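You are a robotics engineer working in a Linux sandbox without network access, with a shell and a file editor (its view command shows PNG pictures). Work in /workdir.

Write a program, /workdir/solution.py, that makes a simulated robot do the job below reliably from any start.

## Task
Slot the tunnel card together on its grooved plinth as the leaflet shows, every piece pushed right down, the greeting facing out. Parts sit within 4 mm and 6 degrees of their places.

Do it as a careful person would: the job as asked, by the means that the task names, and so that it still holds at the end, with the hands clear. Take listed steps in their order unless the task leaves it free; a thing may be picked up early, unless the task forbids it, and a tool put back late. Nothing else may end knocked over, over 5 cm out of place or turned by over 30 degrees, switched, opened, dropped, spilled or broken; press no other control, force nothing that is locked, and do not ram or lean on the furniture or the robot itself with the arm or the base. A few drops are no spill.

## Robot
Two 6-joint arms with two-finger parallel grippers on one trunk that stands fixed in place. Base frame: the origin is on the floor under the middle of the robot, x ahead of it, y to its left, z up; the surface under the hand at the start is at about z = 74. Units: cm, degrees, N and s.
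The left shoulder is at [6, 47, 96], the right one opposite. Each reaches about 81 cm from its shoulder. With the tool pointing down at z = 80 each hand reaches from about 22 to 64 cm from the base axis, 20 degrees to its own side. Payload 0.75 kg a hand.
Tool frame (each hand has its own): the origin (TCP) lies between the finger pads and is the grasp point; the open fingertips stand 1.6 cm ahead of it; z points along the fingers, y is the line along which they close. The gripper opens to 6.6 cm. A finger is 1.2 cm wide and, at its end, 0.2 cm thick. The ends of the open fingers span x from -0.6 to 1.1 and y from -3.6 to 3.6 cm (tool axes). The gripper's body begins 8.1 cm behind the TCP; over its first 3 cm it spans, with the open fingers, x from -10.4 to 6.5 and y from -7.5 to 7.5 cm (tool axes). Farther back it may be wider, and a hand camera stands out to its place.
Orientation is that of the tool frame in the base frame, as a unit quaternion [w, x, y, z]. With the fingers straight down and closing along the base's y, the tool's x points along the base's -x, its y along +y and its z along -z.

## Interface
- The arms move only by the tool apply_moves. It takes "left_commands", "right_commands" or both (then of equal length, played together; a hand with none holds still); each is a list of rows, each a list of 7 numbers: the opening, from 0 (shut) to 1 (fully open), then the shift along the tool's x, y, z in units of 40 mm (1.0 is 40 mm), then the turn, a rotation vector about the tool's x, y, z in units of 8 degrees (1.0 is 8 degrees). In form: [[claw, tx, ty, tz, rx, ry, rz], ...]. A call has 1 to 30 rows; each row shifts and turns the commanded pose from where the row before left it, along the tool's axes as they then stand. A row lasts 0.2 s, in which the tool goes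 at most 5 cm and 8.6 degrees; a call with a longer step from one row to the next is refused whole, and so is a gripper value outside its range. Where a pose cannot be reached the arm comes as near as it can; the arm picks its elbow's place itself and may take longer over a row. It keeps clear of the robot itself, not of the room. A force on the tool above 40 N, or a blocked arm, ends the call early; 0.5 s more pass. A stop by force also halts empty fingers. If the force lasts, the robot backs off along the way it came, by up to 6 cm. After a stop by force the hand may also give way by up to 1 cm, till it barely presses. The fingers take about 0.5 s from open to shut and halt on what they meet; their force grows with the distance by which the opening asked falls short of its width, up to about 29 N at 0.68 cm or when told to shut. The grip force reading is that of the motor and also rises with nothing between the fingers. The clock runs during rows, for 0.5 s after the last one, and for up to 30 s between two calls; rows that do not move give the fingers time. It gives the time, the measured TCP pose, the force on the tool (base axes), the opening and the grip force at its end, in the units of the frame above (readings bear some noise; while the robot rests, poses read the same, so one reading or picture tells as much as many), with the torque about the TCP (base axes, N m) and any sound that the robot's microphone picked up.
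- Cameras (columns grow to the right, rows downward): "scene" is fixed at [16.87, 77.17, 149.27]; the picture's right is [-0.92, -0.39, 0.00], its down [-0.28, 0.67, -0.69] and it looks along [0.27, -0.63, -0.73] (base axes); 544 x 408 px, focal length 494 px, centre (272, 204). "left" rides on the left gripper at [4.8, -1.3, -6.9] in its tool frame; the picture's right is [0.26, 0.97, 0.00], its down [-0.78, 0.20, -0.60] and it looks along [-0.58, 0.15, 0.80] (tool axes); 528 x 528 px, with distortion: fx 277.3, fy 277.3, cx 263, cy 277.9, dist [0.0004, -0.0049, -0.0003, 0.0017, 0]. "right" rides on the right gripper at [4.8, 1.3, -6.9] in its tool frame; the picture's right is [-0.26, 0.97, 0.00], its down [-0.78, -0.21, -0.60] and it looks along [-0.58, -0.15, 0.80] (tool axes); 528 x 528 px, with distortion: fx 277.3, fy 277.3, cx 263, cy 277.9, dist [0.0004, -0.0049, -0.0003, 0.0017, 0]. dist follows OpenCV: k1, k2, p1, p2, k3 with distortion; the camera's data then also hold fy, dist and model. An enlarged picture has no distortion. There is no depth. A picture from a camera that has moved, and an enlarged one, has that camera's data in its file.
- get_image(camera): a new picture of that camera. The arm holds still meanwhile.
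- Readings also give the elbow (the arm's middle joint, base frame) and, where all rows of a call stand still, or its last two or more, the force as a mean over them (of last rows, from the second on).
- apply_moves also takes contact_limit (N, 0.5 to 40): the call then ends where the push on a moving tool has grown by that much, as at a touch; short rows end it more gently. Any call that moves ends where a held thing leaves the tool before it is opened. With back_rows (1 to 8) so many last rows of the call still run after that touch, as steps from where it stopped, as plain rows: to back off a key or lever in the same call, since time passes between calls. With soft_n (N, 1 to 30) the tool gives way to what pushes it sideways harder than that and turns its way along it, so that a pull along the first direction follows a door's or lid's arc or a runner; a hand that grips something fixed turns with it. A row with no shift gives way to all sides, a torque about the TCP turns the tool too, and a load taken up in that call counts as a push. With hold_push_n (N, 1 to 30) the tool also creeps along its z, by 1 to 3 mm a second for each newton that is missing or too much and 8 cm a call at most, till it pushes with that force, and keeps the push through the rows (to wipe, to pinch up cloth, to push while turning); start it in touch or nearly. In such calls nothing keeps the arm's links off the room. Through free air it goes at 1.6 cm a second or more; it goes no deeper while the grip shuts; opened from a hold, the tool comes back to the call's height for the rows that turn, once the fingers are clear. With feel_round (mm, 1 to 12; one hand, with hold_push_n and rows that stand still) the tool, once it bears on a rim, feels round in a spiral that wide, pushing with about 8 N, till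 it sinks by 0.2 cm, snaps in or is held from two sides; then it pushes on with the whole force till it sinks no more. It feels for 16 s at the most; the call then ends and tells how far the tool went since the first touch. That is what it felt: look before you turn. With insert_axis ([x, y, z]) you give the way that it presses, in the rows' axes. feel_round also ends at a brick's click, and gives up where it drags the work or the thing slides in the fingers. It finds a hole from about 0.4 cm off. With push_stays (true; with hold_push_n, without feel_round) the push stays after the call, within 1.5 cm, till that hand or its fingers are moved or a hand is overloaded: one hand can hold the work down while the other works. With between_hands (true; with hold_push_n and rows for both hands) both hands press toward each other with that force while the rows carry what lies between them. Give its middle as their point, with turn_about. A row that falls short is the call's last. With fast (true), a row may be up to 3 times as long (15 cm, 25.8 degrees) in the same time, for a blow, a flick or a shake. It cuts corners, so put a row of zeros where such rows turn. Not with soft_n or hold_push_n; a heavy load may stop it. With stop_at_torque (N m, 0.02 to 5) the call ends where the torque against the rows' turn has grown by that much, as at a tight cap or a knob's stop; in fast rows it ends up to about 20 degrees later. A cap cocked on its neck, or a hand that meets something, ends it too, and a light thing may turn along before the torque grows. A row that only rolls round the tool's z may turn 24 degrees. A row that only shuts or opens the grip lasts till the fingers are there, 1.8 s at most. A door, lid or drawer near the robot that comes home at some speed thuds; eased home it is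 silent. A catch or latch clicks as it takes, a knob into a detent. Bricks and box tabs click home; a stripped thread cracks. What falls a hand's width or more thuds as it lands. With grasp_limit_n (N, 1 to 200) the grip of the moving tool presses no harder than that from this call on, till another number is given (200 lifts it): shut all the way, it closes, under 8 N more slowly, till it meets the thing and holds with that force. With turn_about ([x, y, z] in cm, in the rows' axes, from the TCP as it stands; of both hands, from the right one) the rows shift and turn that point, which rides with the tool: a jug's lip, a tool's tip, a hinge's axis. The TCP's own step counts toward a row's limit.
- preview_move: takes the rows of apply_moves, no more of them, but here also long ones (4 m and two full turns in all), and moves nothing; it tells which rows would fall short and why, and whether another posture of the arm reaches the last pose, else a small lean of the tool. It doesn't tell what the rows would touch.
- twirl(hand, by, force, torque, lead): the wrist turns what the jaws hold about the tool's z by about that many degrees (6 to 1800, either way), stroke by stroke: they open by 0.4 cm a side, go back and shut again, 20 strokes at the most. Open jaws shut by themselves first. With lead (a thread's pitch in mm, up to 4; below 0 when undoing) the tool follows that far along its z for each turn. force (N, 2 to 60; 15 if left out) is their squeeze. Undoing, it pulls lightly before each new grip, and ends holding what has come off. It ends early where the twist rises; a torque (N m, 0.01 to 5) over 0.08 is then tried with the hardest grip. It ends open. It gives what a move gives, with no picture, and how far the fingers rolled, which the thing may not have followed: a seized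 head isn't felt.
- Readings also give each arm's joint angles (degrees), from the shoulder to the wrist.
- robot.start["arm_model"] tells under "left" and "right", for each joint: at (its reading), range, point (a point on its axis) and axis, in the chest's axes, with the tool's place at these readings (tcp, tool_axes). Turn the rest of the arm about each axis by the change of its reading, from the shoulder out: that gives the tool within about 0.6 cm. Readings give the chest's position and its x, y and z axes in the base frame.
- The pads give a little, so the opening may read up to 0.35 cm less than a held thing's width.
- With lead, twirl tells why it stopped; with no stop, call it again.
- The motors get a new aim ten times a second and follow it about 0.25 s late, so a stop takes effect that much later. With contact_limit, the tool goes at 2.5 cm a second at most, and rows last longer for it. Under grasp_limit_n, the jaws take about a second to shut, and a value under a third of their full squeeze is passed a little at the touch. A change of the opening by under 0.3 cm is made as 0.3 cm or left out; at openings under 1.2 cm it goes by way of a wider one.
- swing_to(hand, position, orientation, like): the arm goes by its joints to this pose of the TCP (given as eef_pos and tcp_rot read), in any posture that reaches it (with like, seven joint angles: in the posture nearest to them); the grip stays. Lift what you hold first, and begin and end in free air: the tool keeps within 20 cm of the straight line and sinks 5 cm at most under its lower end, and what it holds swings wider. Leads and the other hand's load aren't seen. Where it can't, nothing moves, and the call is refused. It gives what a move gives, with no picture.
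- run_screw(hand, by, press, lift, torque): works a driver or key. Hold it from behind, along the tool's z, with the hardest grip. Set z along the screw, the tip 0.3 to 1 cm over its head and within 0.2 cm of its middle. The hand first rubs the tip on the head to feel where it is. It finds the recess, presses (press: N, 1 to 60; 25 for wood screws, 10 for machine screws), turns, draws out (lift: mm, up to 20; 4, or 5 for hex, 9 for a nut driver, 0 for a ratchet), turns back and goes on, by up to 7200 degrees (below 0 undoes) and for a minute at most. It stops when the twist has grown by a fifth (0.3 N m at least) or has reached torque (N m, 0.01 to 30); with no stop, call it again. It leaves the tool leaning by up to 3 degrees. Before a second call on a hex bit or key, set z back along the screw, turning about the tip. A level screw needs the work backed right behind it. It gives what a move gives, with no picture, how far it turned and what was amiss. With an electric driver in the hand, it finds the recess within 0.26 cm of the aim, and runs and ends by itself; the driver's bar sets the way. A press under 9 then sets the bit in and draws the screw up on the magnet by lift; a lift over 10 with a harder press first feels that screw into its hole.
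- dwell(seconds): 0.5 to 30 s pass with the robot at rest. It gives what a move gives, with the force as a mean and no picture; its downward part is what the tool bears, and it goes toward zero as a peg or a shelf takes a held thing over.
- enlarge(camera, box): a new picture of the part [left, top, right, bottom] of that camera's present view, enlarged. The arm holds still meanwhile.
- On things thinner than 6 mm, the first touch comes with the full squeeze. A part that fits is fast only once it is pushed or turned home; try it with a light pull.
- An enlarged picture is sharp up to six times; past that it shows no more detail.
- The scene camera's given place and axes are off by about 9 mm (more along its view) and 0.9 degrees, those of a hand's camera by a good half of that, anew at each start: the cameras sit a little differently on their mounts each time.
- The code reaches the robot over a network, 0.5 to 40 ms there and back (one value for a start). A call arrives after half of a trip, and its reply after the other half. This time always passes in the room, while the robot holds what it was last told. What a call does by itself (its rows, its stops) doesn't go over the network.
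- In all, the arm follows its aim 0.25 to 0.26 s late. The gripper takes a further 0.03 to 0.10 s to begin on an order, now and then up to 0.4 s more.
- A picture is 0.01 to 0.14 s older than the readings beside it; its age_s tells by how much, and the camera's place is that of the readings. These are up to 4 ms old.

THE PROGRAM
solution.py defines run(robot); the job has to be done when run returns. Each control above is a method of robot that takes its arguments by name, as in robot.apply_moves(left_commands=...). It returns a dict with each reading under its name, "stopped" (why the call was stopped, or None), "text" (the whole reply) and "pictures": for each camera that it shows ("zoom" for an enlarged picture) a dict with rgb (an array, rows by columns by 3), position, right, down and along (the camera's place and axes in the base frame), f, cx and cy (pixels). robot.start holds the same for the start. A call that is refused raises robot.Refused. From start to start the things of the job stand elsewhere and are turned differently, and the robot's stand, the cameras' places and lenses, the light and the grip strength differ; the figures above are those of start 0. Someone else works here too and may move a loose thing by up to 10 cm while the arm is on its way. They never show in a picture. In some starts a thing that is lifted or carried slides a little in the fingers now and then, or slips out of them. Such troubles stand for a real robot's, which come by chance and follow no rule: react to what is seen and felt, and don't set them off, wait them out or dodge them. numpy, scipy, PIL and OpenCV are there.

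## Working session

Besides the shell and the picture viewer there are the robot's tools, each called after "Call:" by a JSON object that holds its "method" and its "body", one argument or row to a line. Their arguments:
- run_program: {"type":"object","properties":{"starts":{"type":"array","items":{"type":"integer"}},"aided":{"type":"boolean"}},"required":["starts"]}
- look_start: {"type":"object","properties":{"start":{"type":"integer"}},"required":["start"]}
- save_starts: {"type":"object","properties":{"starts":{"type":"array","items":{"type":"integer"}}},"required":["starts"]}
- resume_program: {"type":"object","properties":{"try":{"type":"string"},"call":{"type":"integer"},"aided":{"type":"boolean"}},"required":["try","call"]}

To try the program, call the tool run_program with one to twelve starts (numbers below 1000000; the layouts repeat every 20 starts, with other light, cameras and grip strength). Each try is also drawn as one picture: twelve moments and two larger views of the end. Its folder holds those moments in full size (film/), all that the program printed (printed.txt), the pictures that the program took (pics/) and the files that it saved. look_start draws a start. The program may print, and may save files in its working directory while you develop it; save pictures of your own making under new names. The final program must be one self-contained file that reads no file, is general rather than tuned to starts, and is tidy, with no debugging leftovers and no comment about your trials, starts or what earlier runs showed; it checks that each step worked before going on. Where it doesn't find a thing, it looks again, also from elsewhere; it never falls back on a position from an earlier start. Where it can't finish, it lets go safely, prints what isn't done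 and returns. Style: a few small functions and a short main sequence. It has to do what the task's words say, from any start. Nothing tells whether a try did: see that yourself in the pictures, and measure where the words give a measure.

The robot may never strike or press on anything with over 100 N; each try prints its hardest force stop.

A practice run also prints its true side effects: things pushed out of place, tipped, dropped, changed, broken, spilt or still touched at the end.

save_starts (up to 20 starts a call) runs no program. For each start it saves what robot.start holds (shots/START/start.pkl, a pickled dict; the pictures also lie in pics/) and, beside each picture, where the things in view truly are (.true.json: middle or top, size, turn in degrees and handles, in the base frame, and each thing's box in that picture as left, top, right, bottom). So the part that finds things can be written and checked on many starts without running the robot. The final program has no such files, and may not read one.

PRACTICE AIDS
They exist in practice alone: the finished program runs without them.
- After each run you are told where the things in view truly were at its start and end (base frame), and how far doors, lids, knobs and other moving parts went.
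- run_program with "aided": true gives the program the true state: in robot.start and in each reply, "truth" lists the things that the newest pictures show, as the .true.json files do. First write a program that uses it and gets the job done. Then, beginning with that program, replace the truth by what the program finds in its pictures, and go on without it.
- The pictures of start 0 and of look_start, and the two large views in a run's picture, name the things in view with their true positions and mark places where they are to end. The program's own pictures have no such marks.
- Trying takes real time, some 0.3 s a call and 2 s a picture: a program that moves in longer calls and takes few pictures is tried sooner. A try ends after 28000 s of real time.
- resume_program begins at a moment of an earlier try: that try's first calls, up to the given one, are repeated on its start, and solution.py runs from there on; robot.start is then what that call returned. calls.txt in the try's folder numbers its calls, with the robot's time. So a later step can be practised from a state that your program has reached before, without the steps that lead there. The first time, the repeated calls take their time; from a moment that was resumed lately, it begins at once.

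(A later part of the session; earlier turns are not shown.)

Call:
{"method": "run_program", "body": {
  "starts": [213,214,215,216,217,218,219,220,221,222,223,224]
}}

```text
start 213: the program ran to its end; ended at 1553 s after 783 calls; force stops 0; side effects: none; picture: runs/122_start213/film.png
truly, at the start (base frame, cm): grooved plinth middle [45.7, 2.8, 76.3], turned 161.0 degrees; yellow back panel middle [58.0, 35.3, 80.7], turned -90.0 degrees; purple frame middle [48.2, -28.3, 80.7], turned -90.0 degrees; green frame middle [38.7, 35.3, 80.7], turned -90.0 degrees; pink frame middle [57.7, -28.3, 80.7], turned -90.0 degrees; white frame middle [48.2, 35.3, 80.7], turned -90.0 degrees; slotted strip middle [53.0, 20.3, 76.8], turned -90.0 degrees; slotted strip middle [43.5, 20.3, 76.8], turned -90.0 degrees; orange card butterfly middle [39.0, -25.5, 78.1], turned -90.0 degrees; blue card butterfly middle [39.0, -13.5, 78.1], turned -90.0 degrees; greeting plaque middle [51.0, -13.3, 76.9], turned -90.0 degrees; grey project board middle [48.0, 3.5, 75.1], turned -90.0 degrees; tunnel card leaflet middle [76.8, -4.4, 87.3], turned -94.0 degrees
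truly, at the end (base frame, cm): grooved plinth middle [41.0, -0.9, 76.3], turned -95.0 degrees; yellow back panel middle [46.8, -1.4, 81.9], turned -94.0 degrees; purple frame middle [44.8, -1.3, 81.9], turned -94.0 degrees; green frame middle [42.8, -1.1, 81.9], turned -94.0 degrees; pink frame middle [40.8, -0.9, 81.9], turned -94.0 degrees; white frame middle [38.8, -0.8, 81.9], turned -94.0 degrees; slotted strip middle [42.4, -6.3, 87.3], turned -4.0 degrees; slotted strip middle [43.2, 4.0, 87.3], turned 175.0 degrees; orange card butterfly middle [37.3, 4.8, 79.3], turned -94.0 degrees; blue card butterfly middle [36.5, -5.8, 79.3], turned -95.0 degrees; greeting plaque middle [34.9, -0.4, 78.1], turned -95.0 degrees
Setback: the plinth is not where it was.

start 214: the program ran to its end; ended at 1458 s after 728 calls; force stops 0; side effects: none; picture: runs/122_start214/film.png
truly, at the start (base frame, cm): grooved plinth middle [38.0, -1.0, 76.3], turned -90.0 degrees; yellow back panel middle [47.1, 30.7, 80.7], turned -90.0 degrees; purple frame middle [37.2, -32.8, 80.7], turned -90.0 degrees; green frame middle [27.8, 30.8, 80.7], turned -90.0 degrees; pink frame middle [46.6, -32.9, 80.7], turned -90.0 degrees; white frame middle [37.3, 30.8, 80.7], turned -90.0 degrees; slotted strip middle [42.1, 15.7, 76.8], turned -90.0 degrees; slotted strip middle [32.6, 15.8, 76.8], turned -90.0 degrees; orange card butterfly middle [27.9, -30.0, 78.1], turned -90.0 degrees; blue card butterfly middle [28.0, -18.0, 78.1], turned -90.0 degrees; greeting plaque middle [40.0, -17.9, 76.9], turned -90.0 degrees; grey project board middle [37.0, -1.0, 75.1], turned -90.0 degrees; tunnel card leaflet middle [67.1, -4.8, 87.3], turned -98.0 degrees
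truly, at the end (base frame, cm): grooved plinth middle [35.5, -0.1, 76.3], turned -89.0 degrees; yellow back panel middle [41.2, 0.0, 81.9], turned -89.0 degrees; purple frame middle [39.2, 0.0, 81.9], turned -89.0 degrees; green frame middle [37.2, 0.0, 81.9], turned -89.0 degrees; pink frame middle [35.2, -0.1, 81.9], turned -89.0 degrees; white frame middle [33.2, -0.1, 81.9], turned -89.0 degrees; slotted strip middle [37.3, -5.2, 87.3], turned 1.0 degrees; slotted strip middle [37.1, 5.1, 87.3], turned 1.0 degrees; orange card butterfly middle [31.2, 5.1, 79.3], turned -89.0 degrees; blue card butterfly middle [31.4, -5.4, 79.3], turned -88.0 degrees; greeting plaque middle [29.3, -0.2, 78.1], turned -89.0 degrees
Setback: the right strip does not go down.

start 215: the program ran to its end; ended at 1469 s after 760 calls; force stops 0; side effects: none; picture: runs/122_start215/film.png
truly, at the start (base frame, cm): grooved plinth middle [38.4, 13.3, 76.3], turned 160.0 degrees; yellow back panel middle [53.0, 45.3, 80.7], turned -90.0 degrees; purple frame middle [43.2, -18.3, 80.7], turned -90.0 degrees; green frame middle [33.7, 45.3, 80.7], turned -90.0 degrees; pink frame middle [52.7, -18.3, 80.7], turned -90.0 degrees; white frame middle [43.2, 45.3, 80.7], turned -90.0 degrees; slotted strip middle [48.0, 30.3, 76.8], turned -90.0 degrees; slotted strip middle [38.5, 30.3, 76.8], turned -90.0 degrees; orange card butterfly middle [34.0, -15.5, 78.1], turned -90.0 degrees; blue card butterfly middle [34.0, -3.5, 78.1], turned -90.0 degrees; greeting plaque middle [46.0, -3.3, 76.9], turned -90.0 degrees; grey project board middle [43.0, 13.5, 75.1], turned -90.0 degrees; tunnel card leaflet middle [71.6, 10.5, 87.3], turned -95.0 degrees
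truly, at the end (base frame, cm): grooved plinth middle [36.8, 10.3, 76.3], turned -90.0 degrees; yellow back panel middle [42.6, 10.2, 81.9], turned -90.0 degrees; purple frame middle [40.5, 10.2, 81.9], turned -90.0 degrees; green frame middle [38.6, 10.3, 81.9], turned -90.0 degrees; pink frame middle [36.6, 10.3, 81.9], turned -90.0 degrees; white frame middle [34.6, 10.3, 81.9], turned -90.0 degrees; slotted strip middle [38.5, 5.1, 87.3], turned -1.0 degrees; slotted strip middle [38.6, 15.4, 87.3], turned 0.0 degrees; orange card butterfly middle [32.6, 15.6, 79.3], turned -90.0 degrees; blue card butterfly middle [32.6, 5.0, 79.3], turned -90.0 degrees; greeting plaque middle [30.6, 10.2, 78.1], turned -90.0 degrees; grey project board middle [42.8, 13.4, 75.1], turned -90.0 degrees

start 216: the program ran to its end; ended at 1274 s after 695 calls; force stops 0; side effects: none; picture: runs/122_start216/film.png
truly, at the start (base frame, cm): grooved plinth middle [41.1, -0.1, 76.3], turned -80.0 degrees; yellow back panel middle [53.0, 30.3, 80.7], turned -90.0 degrees; purple frame middle [43.2, -33.3, 80.7], turned -90.0 degrees; green frame middle [33.7, 30.3, 80.7], turned -90.0 degrees; pink frame middle [52.7, -33.3, 80.7], turned -90.0 degrees; white frame middle [43.2, 30.3, 80.7], turned -90.0 degrees; slotted strip middle [48.0, 15.3, 76.8], turned -90.0 degrees; slotted strip middle [38.5, 15.3, 76.8], turned -90.0 degrees; orange card butterfly middle [34.0, -30.5, 78.1], turned -90.0 degrees; blue card butterfly middle [34.0, -18.5, 78.1], turned -90.0 degrees; greeting plaque middle [46.0, -18.3, 76.9], turned -90.0 degrees; grey project board middle [43.0, -1.5, 75.1], turned -90.0 degrees; tunnel card leaflet middle [69.6, -5.7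, 87.3], turned -90.0 degrees
truly, at the end (base frame, cm): grooved plinth middle [38.2, -0.6, 76.3], turned -94.0 degrees; yellow back panel middle [43.9, -0.9, 81.9], turned -94.0 degrees; purple frame middle [41.9, -0.8, 81.9], turned -94.0 degrees; green frame middle [39.9, -0.6, 81.9], turned -94.0 degrees; pink frame middle [38.0, -0.5, 81.9], turned -94.0 degrees; white frame middle [36.0, -0.4, 81.9], turned -94.0 degrees; slotted strip middle [39.5, -5.8, 87.3], turned -4.0 degrees; slotted strip middle [40.3, 4.5, 87.3], turned -4.0 degrees; orange card butterfly middle [34.4, 5.0, 79.3], turned -94.0 degrees; blue card butterfly middle [33.5, -5.5, 79.3], turned -94.0 degrees; greeting plaque middle [32.0, 0.0, 78.1], turned -94.0 degrees

start 217: the program ran to its end; ended at 1394 s after 684 calls; force stops 0; side effects: none; picture: runs/122_start217/film.png
truly, at the start (base frame, cm): grooved plinth middle [43.9, 3.4, 76.3], turned 43.0 degrees; yellow back panel middle [52.5, 35.3, 80.7], turned -92.0 degrees; purple frame middle [40.3, -27.9, 80.7], turned -92.0 degrees; green frame middle [33.2, 36.0, 80.7], turned -92.0 degrees; pink frame middle [49.8, -28.2, 80.7], turned -92.0 degrees; white frame middle [42.7, 35.7, 80.7], turned -92.0 degrees; slotted strip middle [46.9, 20.5, 76.8], turned -92.0 degrees; slotted strip middle [37.4, 20.8, 76.8], turned -92.0 degrees; orange card butterfly middle [31.2, -24.7, 78.1], turned -92.0 degrees; blue card butterfly middle [31.7, -12.7, 78.1], turned -92.0 degrees; greeting plaque middle [43.7, -13.0, 76.9], turned -92.0 degrees; grey project board middle [41.3, 3.9, 75.1], turned -92.0 degrees; tunnel card leaflet middle [71.4, 0.7, 87.3], turned -89.0 degrees
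truly, at the end (base frame, cm): grooved plinth middle [35.3, 1.6, 76.3], turned -93.0 degrees; yellow back panel middle [41.1, 1.4, 81.9], turned -93.0 degrees; purple frame middle [39.1, 1.5, 81.9], turned -93.0 degrees; green frame middle [37.1, 1.6, 81.9], turned -93.0 degrees; pink frame middle [35.1, 1.7, 81.9], turned -93.0 degrees; white frame middle [33.1, 1.8, 81.9], turned -93.0 degrees; slotted strip middle [36.8, -3.6, 87.3], turned 178.0 degrees; slotted strip middle [37.4, 6.7, 87.3], turned -3.0 degrees; orange card butterfly middle [31.4, 7.1, 79.3], turned -92.0 degrees; blue card butterfly middle [30.7, -3.4, 79.3], turned -93.0 degrees; greeting plaque middle [29.1, 2.0, 78.1], turned -92.0 degrees
Setback: the plinth is not where it was.

start 218: the program ran to its end; ended at 1568 s after 779 calls; force stops 0; side effects: none; picture: runs/122_start218/film.png
truly, at the start (base frame, cm): grooved plinth middle [40.7, 8.7, 76.3], turned 77.0 degrees; yellow back panel middle [55.7, 41.4, 80.7], turned -89.0 degrees; purple frame middle [46.8, -22.3, 80.7], turned -89.0 degrees; green frame middle [36.4, 41.2, 80.7], turned -89.0 degrees; pink frame middle [56.3, -22.1, 80.7], turned -89.0 degrees; white frame middle [45.9, 41.3, 80.7], turned -89.0 degrees; slotted strip middle [50.9, 26.4, 76.8], turned -89.0 degrees; slotted strip middle [41.4, 26.2, 76.8], turned -89.0 degrees; orange card butterfly middle [37.6, -19.6, 78.1], turned -89.0 degrees; blue card butterfly middle [37.4, -7.6, 78.1], turned -89.0 degrees; greeting plaque middle [49.4, -7.2, 76.9], turned -89.0 degrees; grey project board middle [46.1, 9.5, 75.1], turned -89.0 degrees
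truly, at the end (base frame, cm): grooved plinth middle [40.7, 7.4, 76.3], turned -87.0 degrees; yellow back panel middle [46.6, 7.8, 81.9], turned -86.0 degrees; purple frame middle [44.6, 7.6, 81.9], turned -86.0 degrees; green frame middle [42.6, 7.5, 81.9], turned -86.0 degrees; pink frame middle [40.6, 7.4, 81.9], turned -87.0 degrees; white frame middle [38.6, 7.3, 81.9], turned -87.0 degrees; slotted strip middle [42.9, 2.3, 87.3], turned -176.0 degrees; slotted strip middle [42.2, 12.7, 87.3], turned 4.0 degrees; orange card butterfly middle [36.2, 12.4, 79.3], turned -87.0 degrees; blue card butterfly middle [36.9, 1.9, 79.3], turned -86.0 degrees; greeting plaque middle [34.6, 7.0, 78.1], turned -87.0 degrees

start 219: the program ran to its end; ended at 1396 s after 685 calls; force stops 0; side effects: none; picture: runs/122_start219/film.png
truly, at the start (base frame, cm): grooved plinth middle [38.7, 13.5, 76.3], turned 30.0 degrees; yellow back panel middle [52.3, 45.4, 80.7], turned -91.0 degrees; purple frame middle [41.8, -18.0, 80.7], turned -91.0 degrees; green frame middle [33.0, 45.7, 80.7], turned -91.0 degrees; pink frame middle [51.2, -18.1, 80.7], turned -91.0 degrees; white frame middle [42.5, 45.6, 80.7], turned -91.0 degrees; slotted strip middle [47.1, 30.5, 76.8], turned -91.0 degrees; slotted strip middle [37.6, 30.6, 76.8], turned -91.0 degrees; orange card butterfly middle [32.6, -15.1, 78.1], turned -91.0 degrees; blue card butterfly middle [32.7, -3.1, 78.1], turned -91.0 degrees; greeting plaque middle [44.7, -3.1, 76.9], turned -91.0 degrees; grey project board middle [41.9, 13.8, 75.1], turned -91.0 degrees
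truly, at the end (base frame, cm): grooved plinth middle [35.2, 11.9, 76.3], turned -92.0 degrees; yellow back panel middle [41.0, 11.7, 81.9], turned -92.0 degrees; purple frame middle [39.0, 11.8, 81.9], turned -92.0 degrees; green frame middle [37.0, 11.9, 81.9], turned -92.0 degrees; pink frame middle [35.0, 12.0, 81.9], turned -92.0 degrees; white frame middle [33.0, 12.1, 81.9], turned -92.0 degrees; slotted strip middle [36.8, 6.7, 87.3], turned 178.0 degrees; slotted strip middle [37.2, 17.1, 87.3], turned -2.0 degrees; orange card butterfly middle [31.2, 17.4, 79.3], turned -92.0 degrees; blue card butterfly middle [30.7, 6.8, 79.3], turned -93.0 degrees; greeting plaque middle [29.0, 12.2, 78.1], turned -93.0 degrees; grey project board middle [41.9, 13.8, 75.1], turned -91.0 degrees

start 220: the program ran to its end; ended at 1573 s after 740 calls; force stops 0; side effects: none; picture: runs/122_start220/film.png
truly, at the start (base frame, cm): grooved plinth middle [43.7, 11.2, 76.3], turned 87.0 degrees; yellow back panel middle [50.7, 45.1, 80.7], turned -90.0 degrees; purple frame middle [41.3, -18.6, 80.7], turned -90.0 degrees; green frame middle [31.4, 44.9, 80.7], turned -90.0 degrees; pink frame middle [50.8, -18.5, 80.7], turned -90.0 degrees; white frame middle [40.9, 45.0, 80.7], turned -90.0 degrees; slotted strip middle [45.8, 30.0, 76.8], turned -90.0 degrees; slotted strip middle [36.3, 30.0, 76.8], turned -90.0 degrees; orange card butterfly middle [32.0, -15.8, 78.1], turned -90.0 degrees; blue card butterfly middle [32.0, -3.8, 78.1], turned -90.0 degrees; greeting plaque middle [44.0, -3.6, 76.9], turned -90.0 degrees; grey project board middle [40.9, 13.2, 75.1], turned -90.0 degrees; tunnel card leaflet middle [70.1, 5.8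, 87.3], turned -94.0 degrees
truly, at the end (base frame, cm): grooved plinth middle [35.4, 11.4, 76.3], turned -92.0 degrees; yellow back panel middle [41.1, 11.1, 81.9], turned -92.0 degrees; purple frame middle [39.1, 11.2, 81.9], turned -92.0 degrees; green frame middle [37.1, 11.2, 81.9], turned -92.0 degrees; pink frame middle [35.1, 11.3, 81.9], turned -92.0 degrees; white frame middle [33.1, 11.5, 81.9], turned -92.0 degrees; slotted strip middle [36.8, 6.1, 87.3], turned -3.0 degrees; slotted strip middle [37.2, 16.5, 87.3], turned -3.0 degrees; orange card butterfly middle [31.4, 16.8, 79.3], turned -92.0 degrees; blue card butterfly middle [31.0, 6.3, 79.3], turned -92.0 degrees; greeting plaque middle [29.2, 11.5, 78.1], turned -92.0 degrees; grey project board middle [40.8, 13.2, 75.1], turned -90.0 degrees

start 221: the program ran to its end; ended at 1471 s after 694 calls; force stops 0; side effects: none; picture: runs/122_start221/film.png
truly, at the start (base frame, cm): grooved plinth middle [37.3, 6.7, 76.3], turned 90.0 degrees; yellow back panel middle [50.9, 40.5, 80.7], turned -91.0 degrees; purple frame middle [39.6, -22.8, 80.7], turned -91.0 degrees; green frame middle [31.6, 41.0, 80.7], turned -91.0 degrees; pink frame middle [49.1, -23.1, 80.7], turned -91.0 degrees; white frame middle [41.1, 40.8, 80.7], turned -91.0 degrees; slotted strip middle [45.5, 25.6, 76.8], turned -91.0 degrees; slotted strip middle [36.0, 25.9, 76.8], turned -91.0 degrees; orange card butterfly middle [30.4, -19.8, 78.1], turned -91.0 degrees; blue card butterfly middle [30.7, -7.8, 78.1], turned -91.0 degrees; greeting plaque middle [42.7, -7.9, 76.9], turned -91.0 degrees; grey project board middle [40.1, 9.0, 75.1], turned -91.0 degrees; tunnel card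 leaflet middle [70.9, 7.5, 87.3], turned -87.0 degrees
truly, at the end (base frame, cm): grooved plinth middle [31.9, 4.8, 76.3], turned -91.0 degrees; yellow back panel middle [37.7, 4.7, 81.9], turned -91.0 degrees; purple frame middle [35.8, 4.8, 81.9], turned -91.0 degrees; green frame middle [33.8, 4.8, 81.9], turned -91.0 degrees; pink frame middle [31.7, 4.8, 81.9], turned -91.0 degrees; white frame middle [29.7, 4.8, 81.9], turned -91.0 degrees; slotted strip middle [33.7, -0.4, 87.3], turned 179.0 degrees; slotted strip middle [33.8, 9.9, 87.3], turned -1.0 degrees; orange card butterfly middle [27.8, 10.1, 79.3], turned -92.0 degrees; blue card butterfly middle [27.7, -0.5, 79.3], turned -91.0 degrees; greeting plaque middle [25.7, 4.8, 78.1], turned -91.0 degrees

start 222: the program ran to its end; ended at 1250 s after 633 calls; force stops 0; side effects: none; picture: runs/122_start222/film.png
truly, at the start (base frame, cm): grooved plinth middle [41.8, 6.6, 76.3], turned -83.0 degrees; yellow back panel middle [46.5, 40.1, 80.7], turned -90.0 degrees; purple frame middle [37.3, -23.6, 80.7], turned -90.0 degrees; green frame middle [27.2, 39.9, 80.7], turned -90.0 degrees; pink frame middle [46.8, -23.5, 80.7], turned -90.0 degrees; white frame middle [36.7, 40.0, 80.7], turned -90.0 degrees; slotted strip middle [41.6, 25.0, 76.8], turned -90.0 degrees; slotted strip middle [32.1, 24.9, 76.8], turned -90.0 degrees; orange card butterfly middle [28.0, -20.9, 78.1], turned -90.0 degrees; blue card butterfly middle [27.9, -8.9, 78.1], turned -90.0 degrees; greeting plaque middle [39.9, -8.6, 76.9], turned -90.0 degrees; grey project board middle [36.8, 8.2, 75.1], turned -90.0 degrees; tunnel card leaflet middle [64.9, -1.5, 87.3], turned -84.0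 degrees
truly, at the end (base frame, cm): grooved plinth middle [34.9, 4.0, 76.3], turned -92.0 degrees; yellow back panel middle [40.7, 3.8, 81.9], turned -92.0 degrees; purple frame middle [38.7, 3.8, 81.9], turned -92.0 degrees; green frame middle [36.7, 3.9, 81.9], turned -92.0 degrees; pink frame middle [34.7, 3.9, 81.9], turned -92.0 degrees; white frame middle [32.7, 4.0, 81.9], turned -92.0 degrees; slotted strip middle [36.8, 9.1, 87.3], turned 178.0 degrees; slotted strip middle [36.6, -1.3, 87.3], turned 178.0 degrees; orange card butterfly middle [30.9, 9.4, 79.3], turned -92.0 degrees; blue card butterfly middle [30.6, -1.1, 79.3], turned -91.0 degrees; greeting plaque middle [28.7, 4.1, 78.1], turned -92.0 degrees
Setback: the plinth is not where it was.

start 223: the program ran to its end; ended at 1560 s after 721 calls; force stops 0; side effects: none; picture: runs/122_start223/film.png
truly, at the start (base frame, cm): grooved plinth middle [33.7, 16.6, 76.3], turned -5.0 degrees; yellow back panel middle [48.0, 50.3, 80.7], turned -90.0 degrees; purple frame middle [38.2, -13.3, 80.7], turned -90.0 degrees; green frame middle [28.7, 50.3, 80.7], turned -90.0 degrees; pink frame middle [47.7, -13.3, 80.7], turned -90.0 degrees; white frame middle [38.2, 50.3, 80.7], turned -90.0 degrees; slotted strip middle [43.0, 35.3, 76.8], turned -90.0 degrees; slotted strip middle [33.5, 35.3, 76.8], turned -90.0 degrees; orange card butterfly middle [29.0, -10.5, 78.1], turned -90.0 degrees; blue card butterfly middle [29.0, 1.5, 78.1], turned -90.0 degrees; greeting plaque middle [41.0, 1.7, 76.9], turned -90.0 degrees; grey project board middle [38.0, 18.5, 75.1], turned -90.0 degrees; tunnel card leaflet middle [64.0, 17.3, 87.3], turned -91.0 degrees
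truly, at the end (base frame, cm): grooved plinth middle [33.5, 15.3, 76.3], turned -85.0 degrees; yellow back panel middle [39.3, 15.7, 81.9], turned -85.0 degrees; purple frame middle [37.4, 15.6, 81.9], turned -85.0 degrees; green frame middle [35.4, 15.4, 81.9], turned -85.0 degrees; pink frame middle [33.4, 15.2, 81.9], turned -85.0 degrees; white frame middle [31.4, 15.0, 81.9], turned -85.0 degrees; slotted strip middle [34.9, 20.5, 87.3], turned 5.0 degrees; slotted strip middle [35.8, 10.2, 87.3], turned 5.0 degrees; orange card butterfly middle [28.9, 20.2, 79.3], turned -85.0 degrees; blue card butterfly middle [29.9, 9.6, 79.3], turned -85.0 degrees; greeting plaque middle [27.4, 14.7, 78.1], turned -85.0 degrees; grey project board middle [36.2, 19.1, 75.1], turned -88.0 degrees
Setback: the white frame is not seen in the fingers.
Setback: the white frame is not seen in the fingers.
Setback: the white frame has turned in the fingers.

start 224: the program ran to its end; ended at 1275 s after 642 calls; force stops 0; side effects: none; picture: runs/122_start224/film.png
truly, at the start (base frame, cm): grooved plinth middle [46.8, 4.4, 76.3], turned -91.0 degrees; yellow back panel middle [56.4, 36.0, 80.7], turned -91.0 degrees; purple frame middle [45.4, -27.4, 80.7], turned -91.0 degrees; green frame middle [37.1, 36.4, 80.7], turned -91.0 degrees; pink frame middle [54.9, -27.6, 80.7], turned -91.0 degrees; white frame middle [46.6, 36.2, 80.7], turned -91.0 degrees; slotted strip middle [51.1, 21.1, 76.8], turned -91.0 degrees; slotted strip middle [41.6, 21.3, 76.8], turned -91.0 degrees; orange card butterfly middle [36.2, -24.4, 78.1], turned -91.0 degrees; blue card butterfly middle [36.5, -12.4, 78.1], turned -91.0 degrees; greeting plaque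 middle [48.5, -12.5, 76.9], turned -91.0 degrees; grey project board middle [45.8, 4.4, 75.1], turned -91.0 degrees
truly, at the end (base frame, cm): grooved plinth middle [38.8, 1.5, 76.3], turned -88.0 degrees; yellow back panel middle [44.7, 1.6, 81.9], turned -88.0 degrees; purple frame middle [42.6, 1.6, 81.9], turned -88.0 degrees; green frame middle [40.6, 1.5, 81.9], turned -88.0 degrees; pink frame middle [38.7, 1.5, 81.9], turned -88.0 degrees; white frame middle [36.6, 1.4, 81.9], turned -88.0 degrees; slotted strip middle [40.8, -3.7, 87.3], turned 1.0 degrees; slotted strip middle [40.5, 6.7, 87.3], turned 1.0 degrees; orange card butterfly middle [34.5, 6.7, 79.3], turned -89.0 degrees; blue card butterfly middle [34.8, -3.9, 79.3], turned -88.0 degrees; greeting plaque middle [32.6, 1.4, 78.1], turned -88.0 degrees
```

```bash
cd /workdir && cat > dev/m122.py <<'EOF'
import numpy as np
D={
213:[(41.0,-0.9,-95),(46.8,-1.4,-94),(44.8,-1.3,-94),(42.8,-1.1,-94),(40.8,-0.9,-94),(38.8,-0.8,-94),(42.4,-6.3,-4),(43.2,4.0,175),(37.3,4.8,-94),(36.5,-5.8,-95),(34.9,-0.4,-95)],
214:[(35.5,-0.1,-89),(41.2,0,-89),(39.2,0,-89),(37.2,0,-89),(35.2,-0.1,-89),(33.2,-0.1,-89),(37.3,-5.2,1),(37.1,5.1,1),(31.2,5.1,-89),(31.4,-5.4,-88),(29.3,-0.2,-89)],
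215:[(36.8,10.3,-90),(42.6,10.2,-90),(40.5,10.2,-90),(38.6,10.3,-90),(36.6,10.3,-90),(34.6,10.3,-90),(38.5,5.1,-1),(38.6,15.4,0),(32.6,15.6,-90),(32.6,5.0,-90),(30.6,10.2,-90)],
216:[(38.2,-0.6,-94),(43.9,-0.9,-94),(41.9,-0.8,-94),(39.9,-0.6,-94),(38.0,-0.5,-94),(36.0,-0.4,-94),(39.5,-5.8,-4),(40.3,4.5,-4),(34.4,5.0,-94),(33.5,-5.5,-94),(32.0,0.0,-94)],
217:[(35.3,1.6,-93),(41.1,1.4,-93),(39.1,1.5,-93),(37.1,1.6,-93),(35.1,1.7,-93),(33.1,1.8,-93),(36.8,-3.6,178),(37.4,6.7,-3),(31.4,7.1,-92),(30.7,-3.4,-93),(29.1,2.0,-92)],
218:[(40.7,7.4,-87),(46.6,7.8,-86),(44.6,7.6,-86),(42.6,7.5,-86),(40.6,7.4,-87),(38.6,7.3,-87),(42.9,2.3,-176),(42.2,12.7,4),(36.2,12.4,-87),(36.9,1.9,-86),(34.6,7.0,-87)],
219:[(35.2,11.9,-92),(41.0,11.7,-92),(39.0,11.8,-92),(37.0,11.9,-92),(35.0,12.0,-92),(33.0,12.1,-92),(36.8,6.7,178),(37.2,17.1,-2),(31.2,17.4,-92),(30.7,6.8,-93),(29.0,12.2,-93)],
220:[(35.4,11.4,-92),(41.1,11.1,-92),(39.1,11.2,-92),(37.1,11.2,-92),(35.1,11.3,-92),(33.1,11.5,-92),(36.8,6.1,-3),(37.2,16.5,-3),(31.4,16.8,-92),(31.0,6.3,-92),(29.2,11.5,-92)],
221:[(31.9,4.8,-91),(37.7,4.7,-91),(35.8,4.8,-91),(33.8,4.8,-91),(31.7,4.8,-91),(29.7,4.8,-91),(33.7,-0.4,179),(33.8,9.9,-1),(27.8,10.1,-92),(27.7,-0.5,-91),(25.7,4.8,-91)],
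222:[(34.9,4.0,-92),(40.7,3.8,-92),(38.7,3.8,-92),(36.7,3.9,-92),(34.7,3.9,-92),(32.7,4.0,-92),(36.8,9.1,178),(36.6,-1.3,178),(30.9,9.4,-92),(30.6,-1.1,-91),(28.7,4.1,-92)],
223:[(33.5,15.3,-85),(39.3,15.7,-85),(37.4,15.6,-85),(35.4,15.4,-85),(33.4,15.2,-85),(31.4,15.0,-85),(34.9,20.5,5),(35.8,10.2,5),(28.9,20.2,-85),(29.9,9.6,-85),(27.4,14.7,-85)],
224:[(38.8,1.5,-88),(44.7,1.6,-88),(42.6,1.6,-88),(40.6,1.5,-88),(38.7,1.5,-88),(36.6,1.4,-88),(40.8,-3.7,1),(40.5,6.7,1),(34.5,6.7,-89),(34.8,-3.9,-88),(32.6,1.4,-88)],
}
nom=[(5.8,0),(3.8,0),(1.8,0),(-.2,0),(-2.2,0),(1.8,None),(1.8,None),(-4.2,5.3),(-4.2,-5.3),(-6.2,0)]
for s,r in D.items():
    px,py,a=r[0]; t=np.radians(a+90); R=np.array([[np.cos(t),np.sin(t)],[-np.sin(t),np.cos(t)]])
    e=[];an=[]
    for (x,y,b),(u,v) in zip(r[1:],nom):
        p=R@[x-px,y-py]
        if v is None: v=np.sign(p[1])*5.2; d=(b-a-90+90)%180-90
        else: d=(b-a+180)%360-180
        e.append(10*np.hypot(p[0]-u,p[1]-v)); an.append(abs(d))
    print(s,np.round(e,1),'max mm %.1f'%max(e),'max deg',max(an))
EOF
python3 dev/m122.py; grep -n "PIECES = " -A14 solution.py; md5sum solution.py; for s in 213 214 217 222 223; do echo $s; cat runs/122_start$s/printed.txt; done
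```

```text
213 [0.2 0.7 0.4 0.2 0.9 0.9 1.3 0.6 1.5 0.9] max mm 1.5 max deg 1
214 [1.  1.  1.2 1.  1.1 1.1 1.1 0.3 0.7 0.1] max mm 1.2 max deg 1
215 [1.  1.4 0.  0.  0.  1.  1.  0.  0.  1. ] max mm 1.4 max deg 1
216 [1.4 1.1 1.6 0.9 0.5 1.7 0.7 0.3 1.7 1.7] max mm 1.7 max deg 0
217 [1.  1.  0.9 0.9 0.8 0.9 0.3 0.2 1.5 0.8] max mm 1.5 max deg 1
218 [1.4 1.1 1.  1.  1.  1.3 0.3 0.8 1.2 1.2] max mm 1.4 max deg 1
219 [0.  0.3 0.6 0.9 1.2 0.6 0.7 0.6 1.3 0.8] max mm 1.3 max deg 1
220 [1.4 1.2 1.7 1.5 1.  2.2 1.8 0.5 0.5 1.2] max mm 2.2 max deg 1
221 [0.  1.2 1.1 0.  0.4 1.  0.7 0.7 1.2 1.1] max mm 1.2 max deg 1
222 [0.  0.7 0.4 1.1 0.8 0.9 0.9 0.5 1.  1.2] max mm 1.2 max deg 1
223 [1.1 1.2 1.2 1.3 1.4 1.5 0.9 0.5 1.3 1. ] max mm 1.5 max deg 0
224 [1.5 0.3 0.6 1.  0.2 0.7 1.  1.  0.5 1.2] max mm 1.5 max deg 1
580:PIECES = {
581-    "yellow back panel": ("panel", (0.12, -0.48), 0),
582-    "purple frame": ("panel", (0.38, 0.64), 1),
583-    "green frame": ("panel", (-0.13, -0.32), 2),
584-    "pink frame": ("panel", (0.32, 0.1), 3),
585-    "white frame": ("panel", (0.03, -0.06), 4),
586-    "left strip": ("strip", (0.15, 0.17), None),
587-    "right strip": ("strip", (0.15, 0.17), None),
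588-    "orange butterfly": ("butterfly", (0.23, -0.27), 5),
589-    "blue butterfly": ("butterfly", (-0.04, 0.05), 6),
590-    "greeting plaque": ("plaque", (0.08, -0.16), 7),
591-}
592-
593-# The holders of the project board, from its middle: x to the right, y to the back.
594-BOARD_HALF = np.array([40.0, 14.0])
190fad36dd10a1cd2d089f04a1aa32cd  solution.py
213
Setback: the plinth is not where it was.
214
Setback: the right strip does not go down.
217
Setback: the plinth is not where it was.
222
Setback: the plinth is not where it was.
223
Setback: the white frame is not seen in the fingers.
Setback: the white frame is not seen in the fingers.
Setback: the white frame has turned in the fingers.
```

View /workdir/runs/122_start223/film.png

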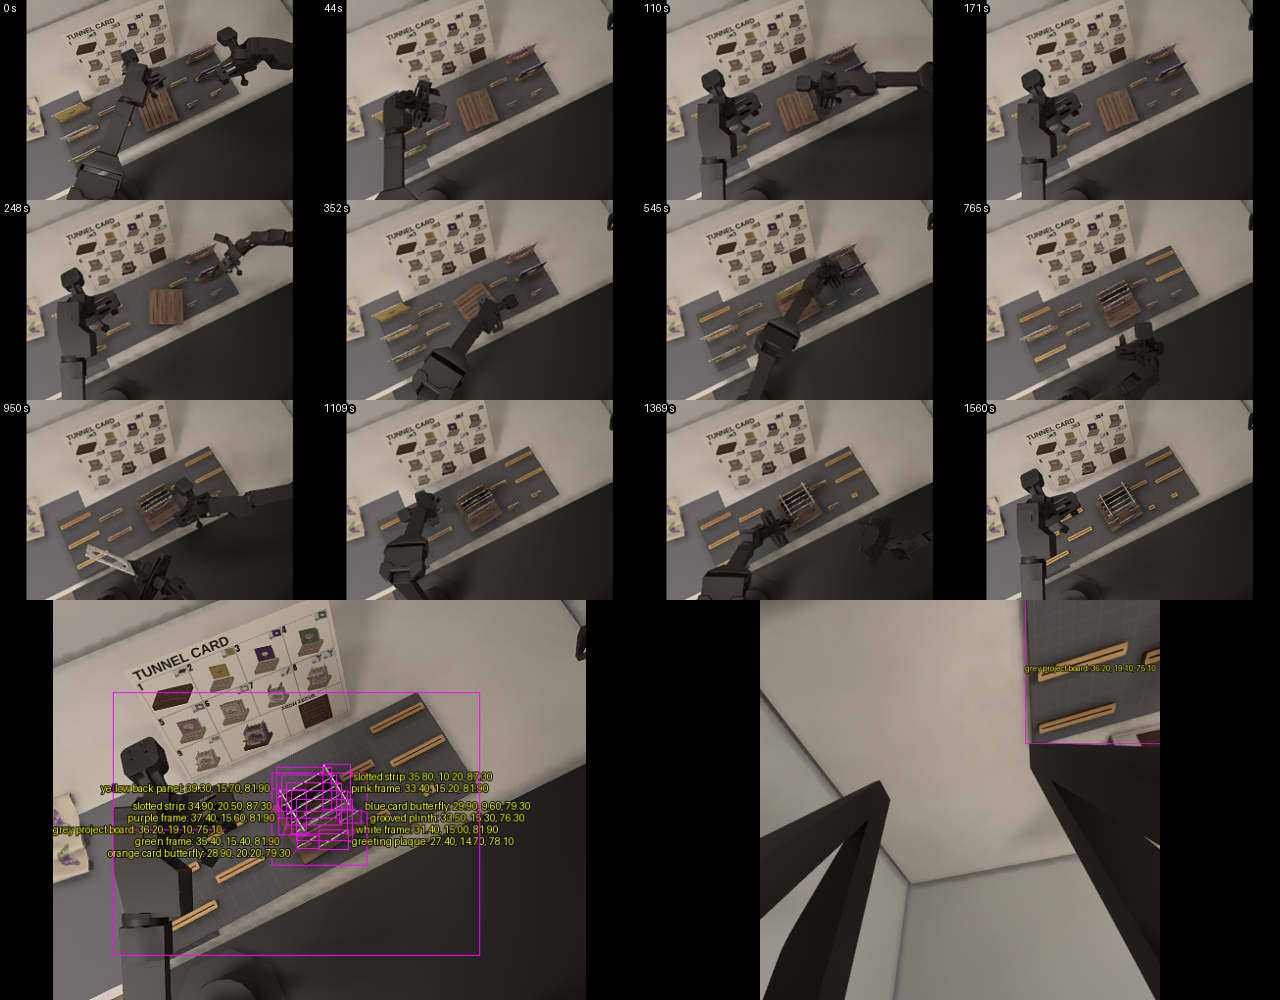

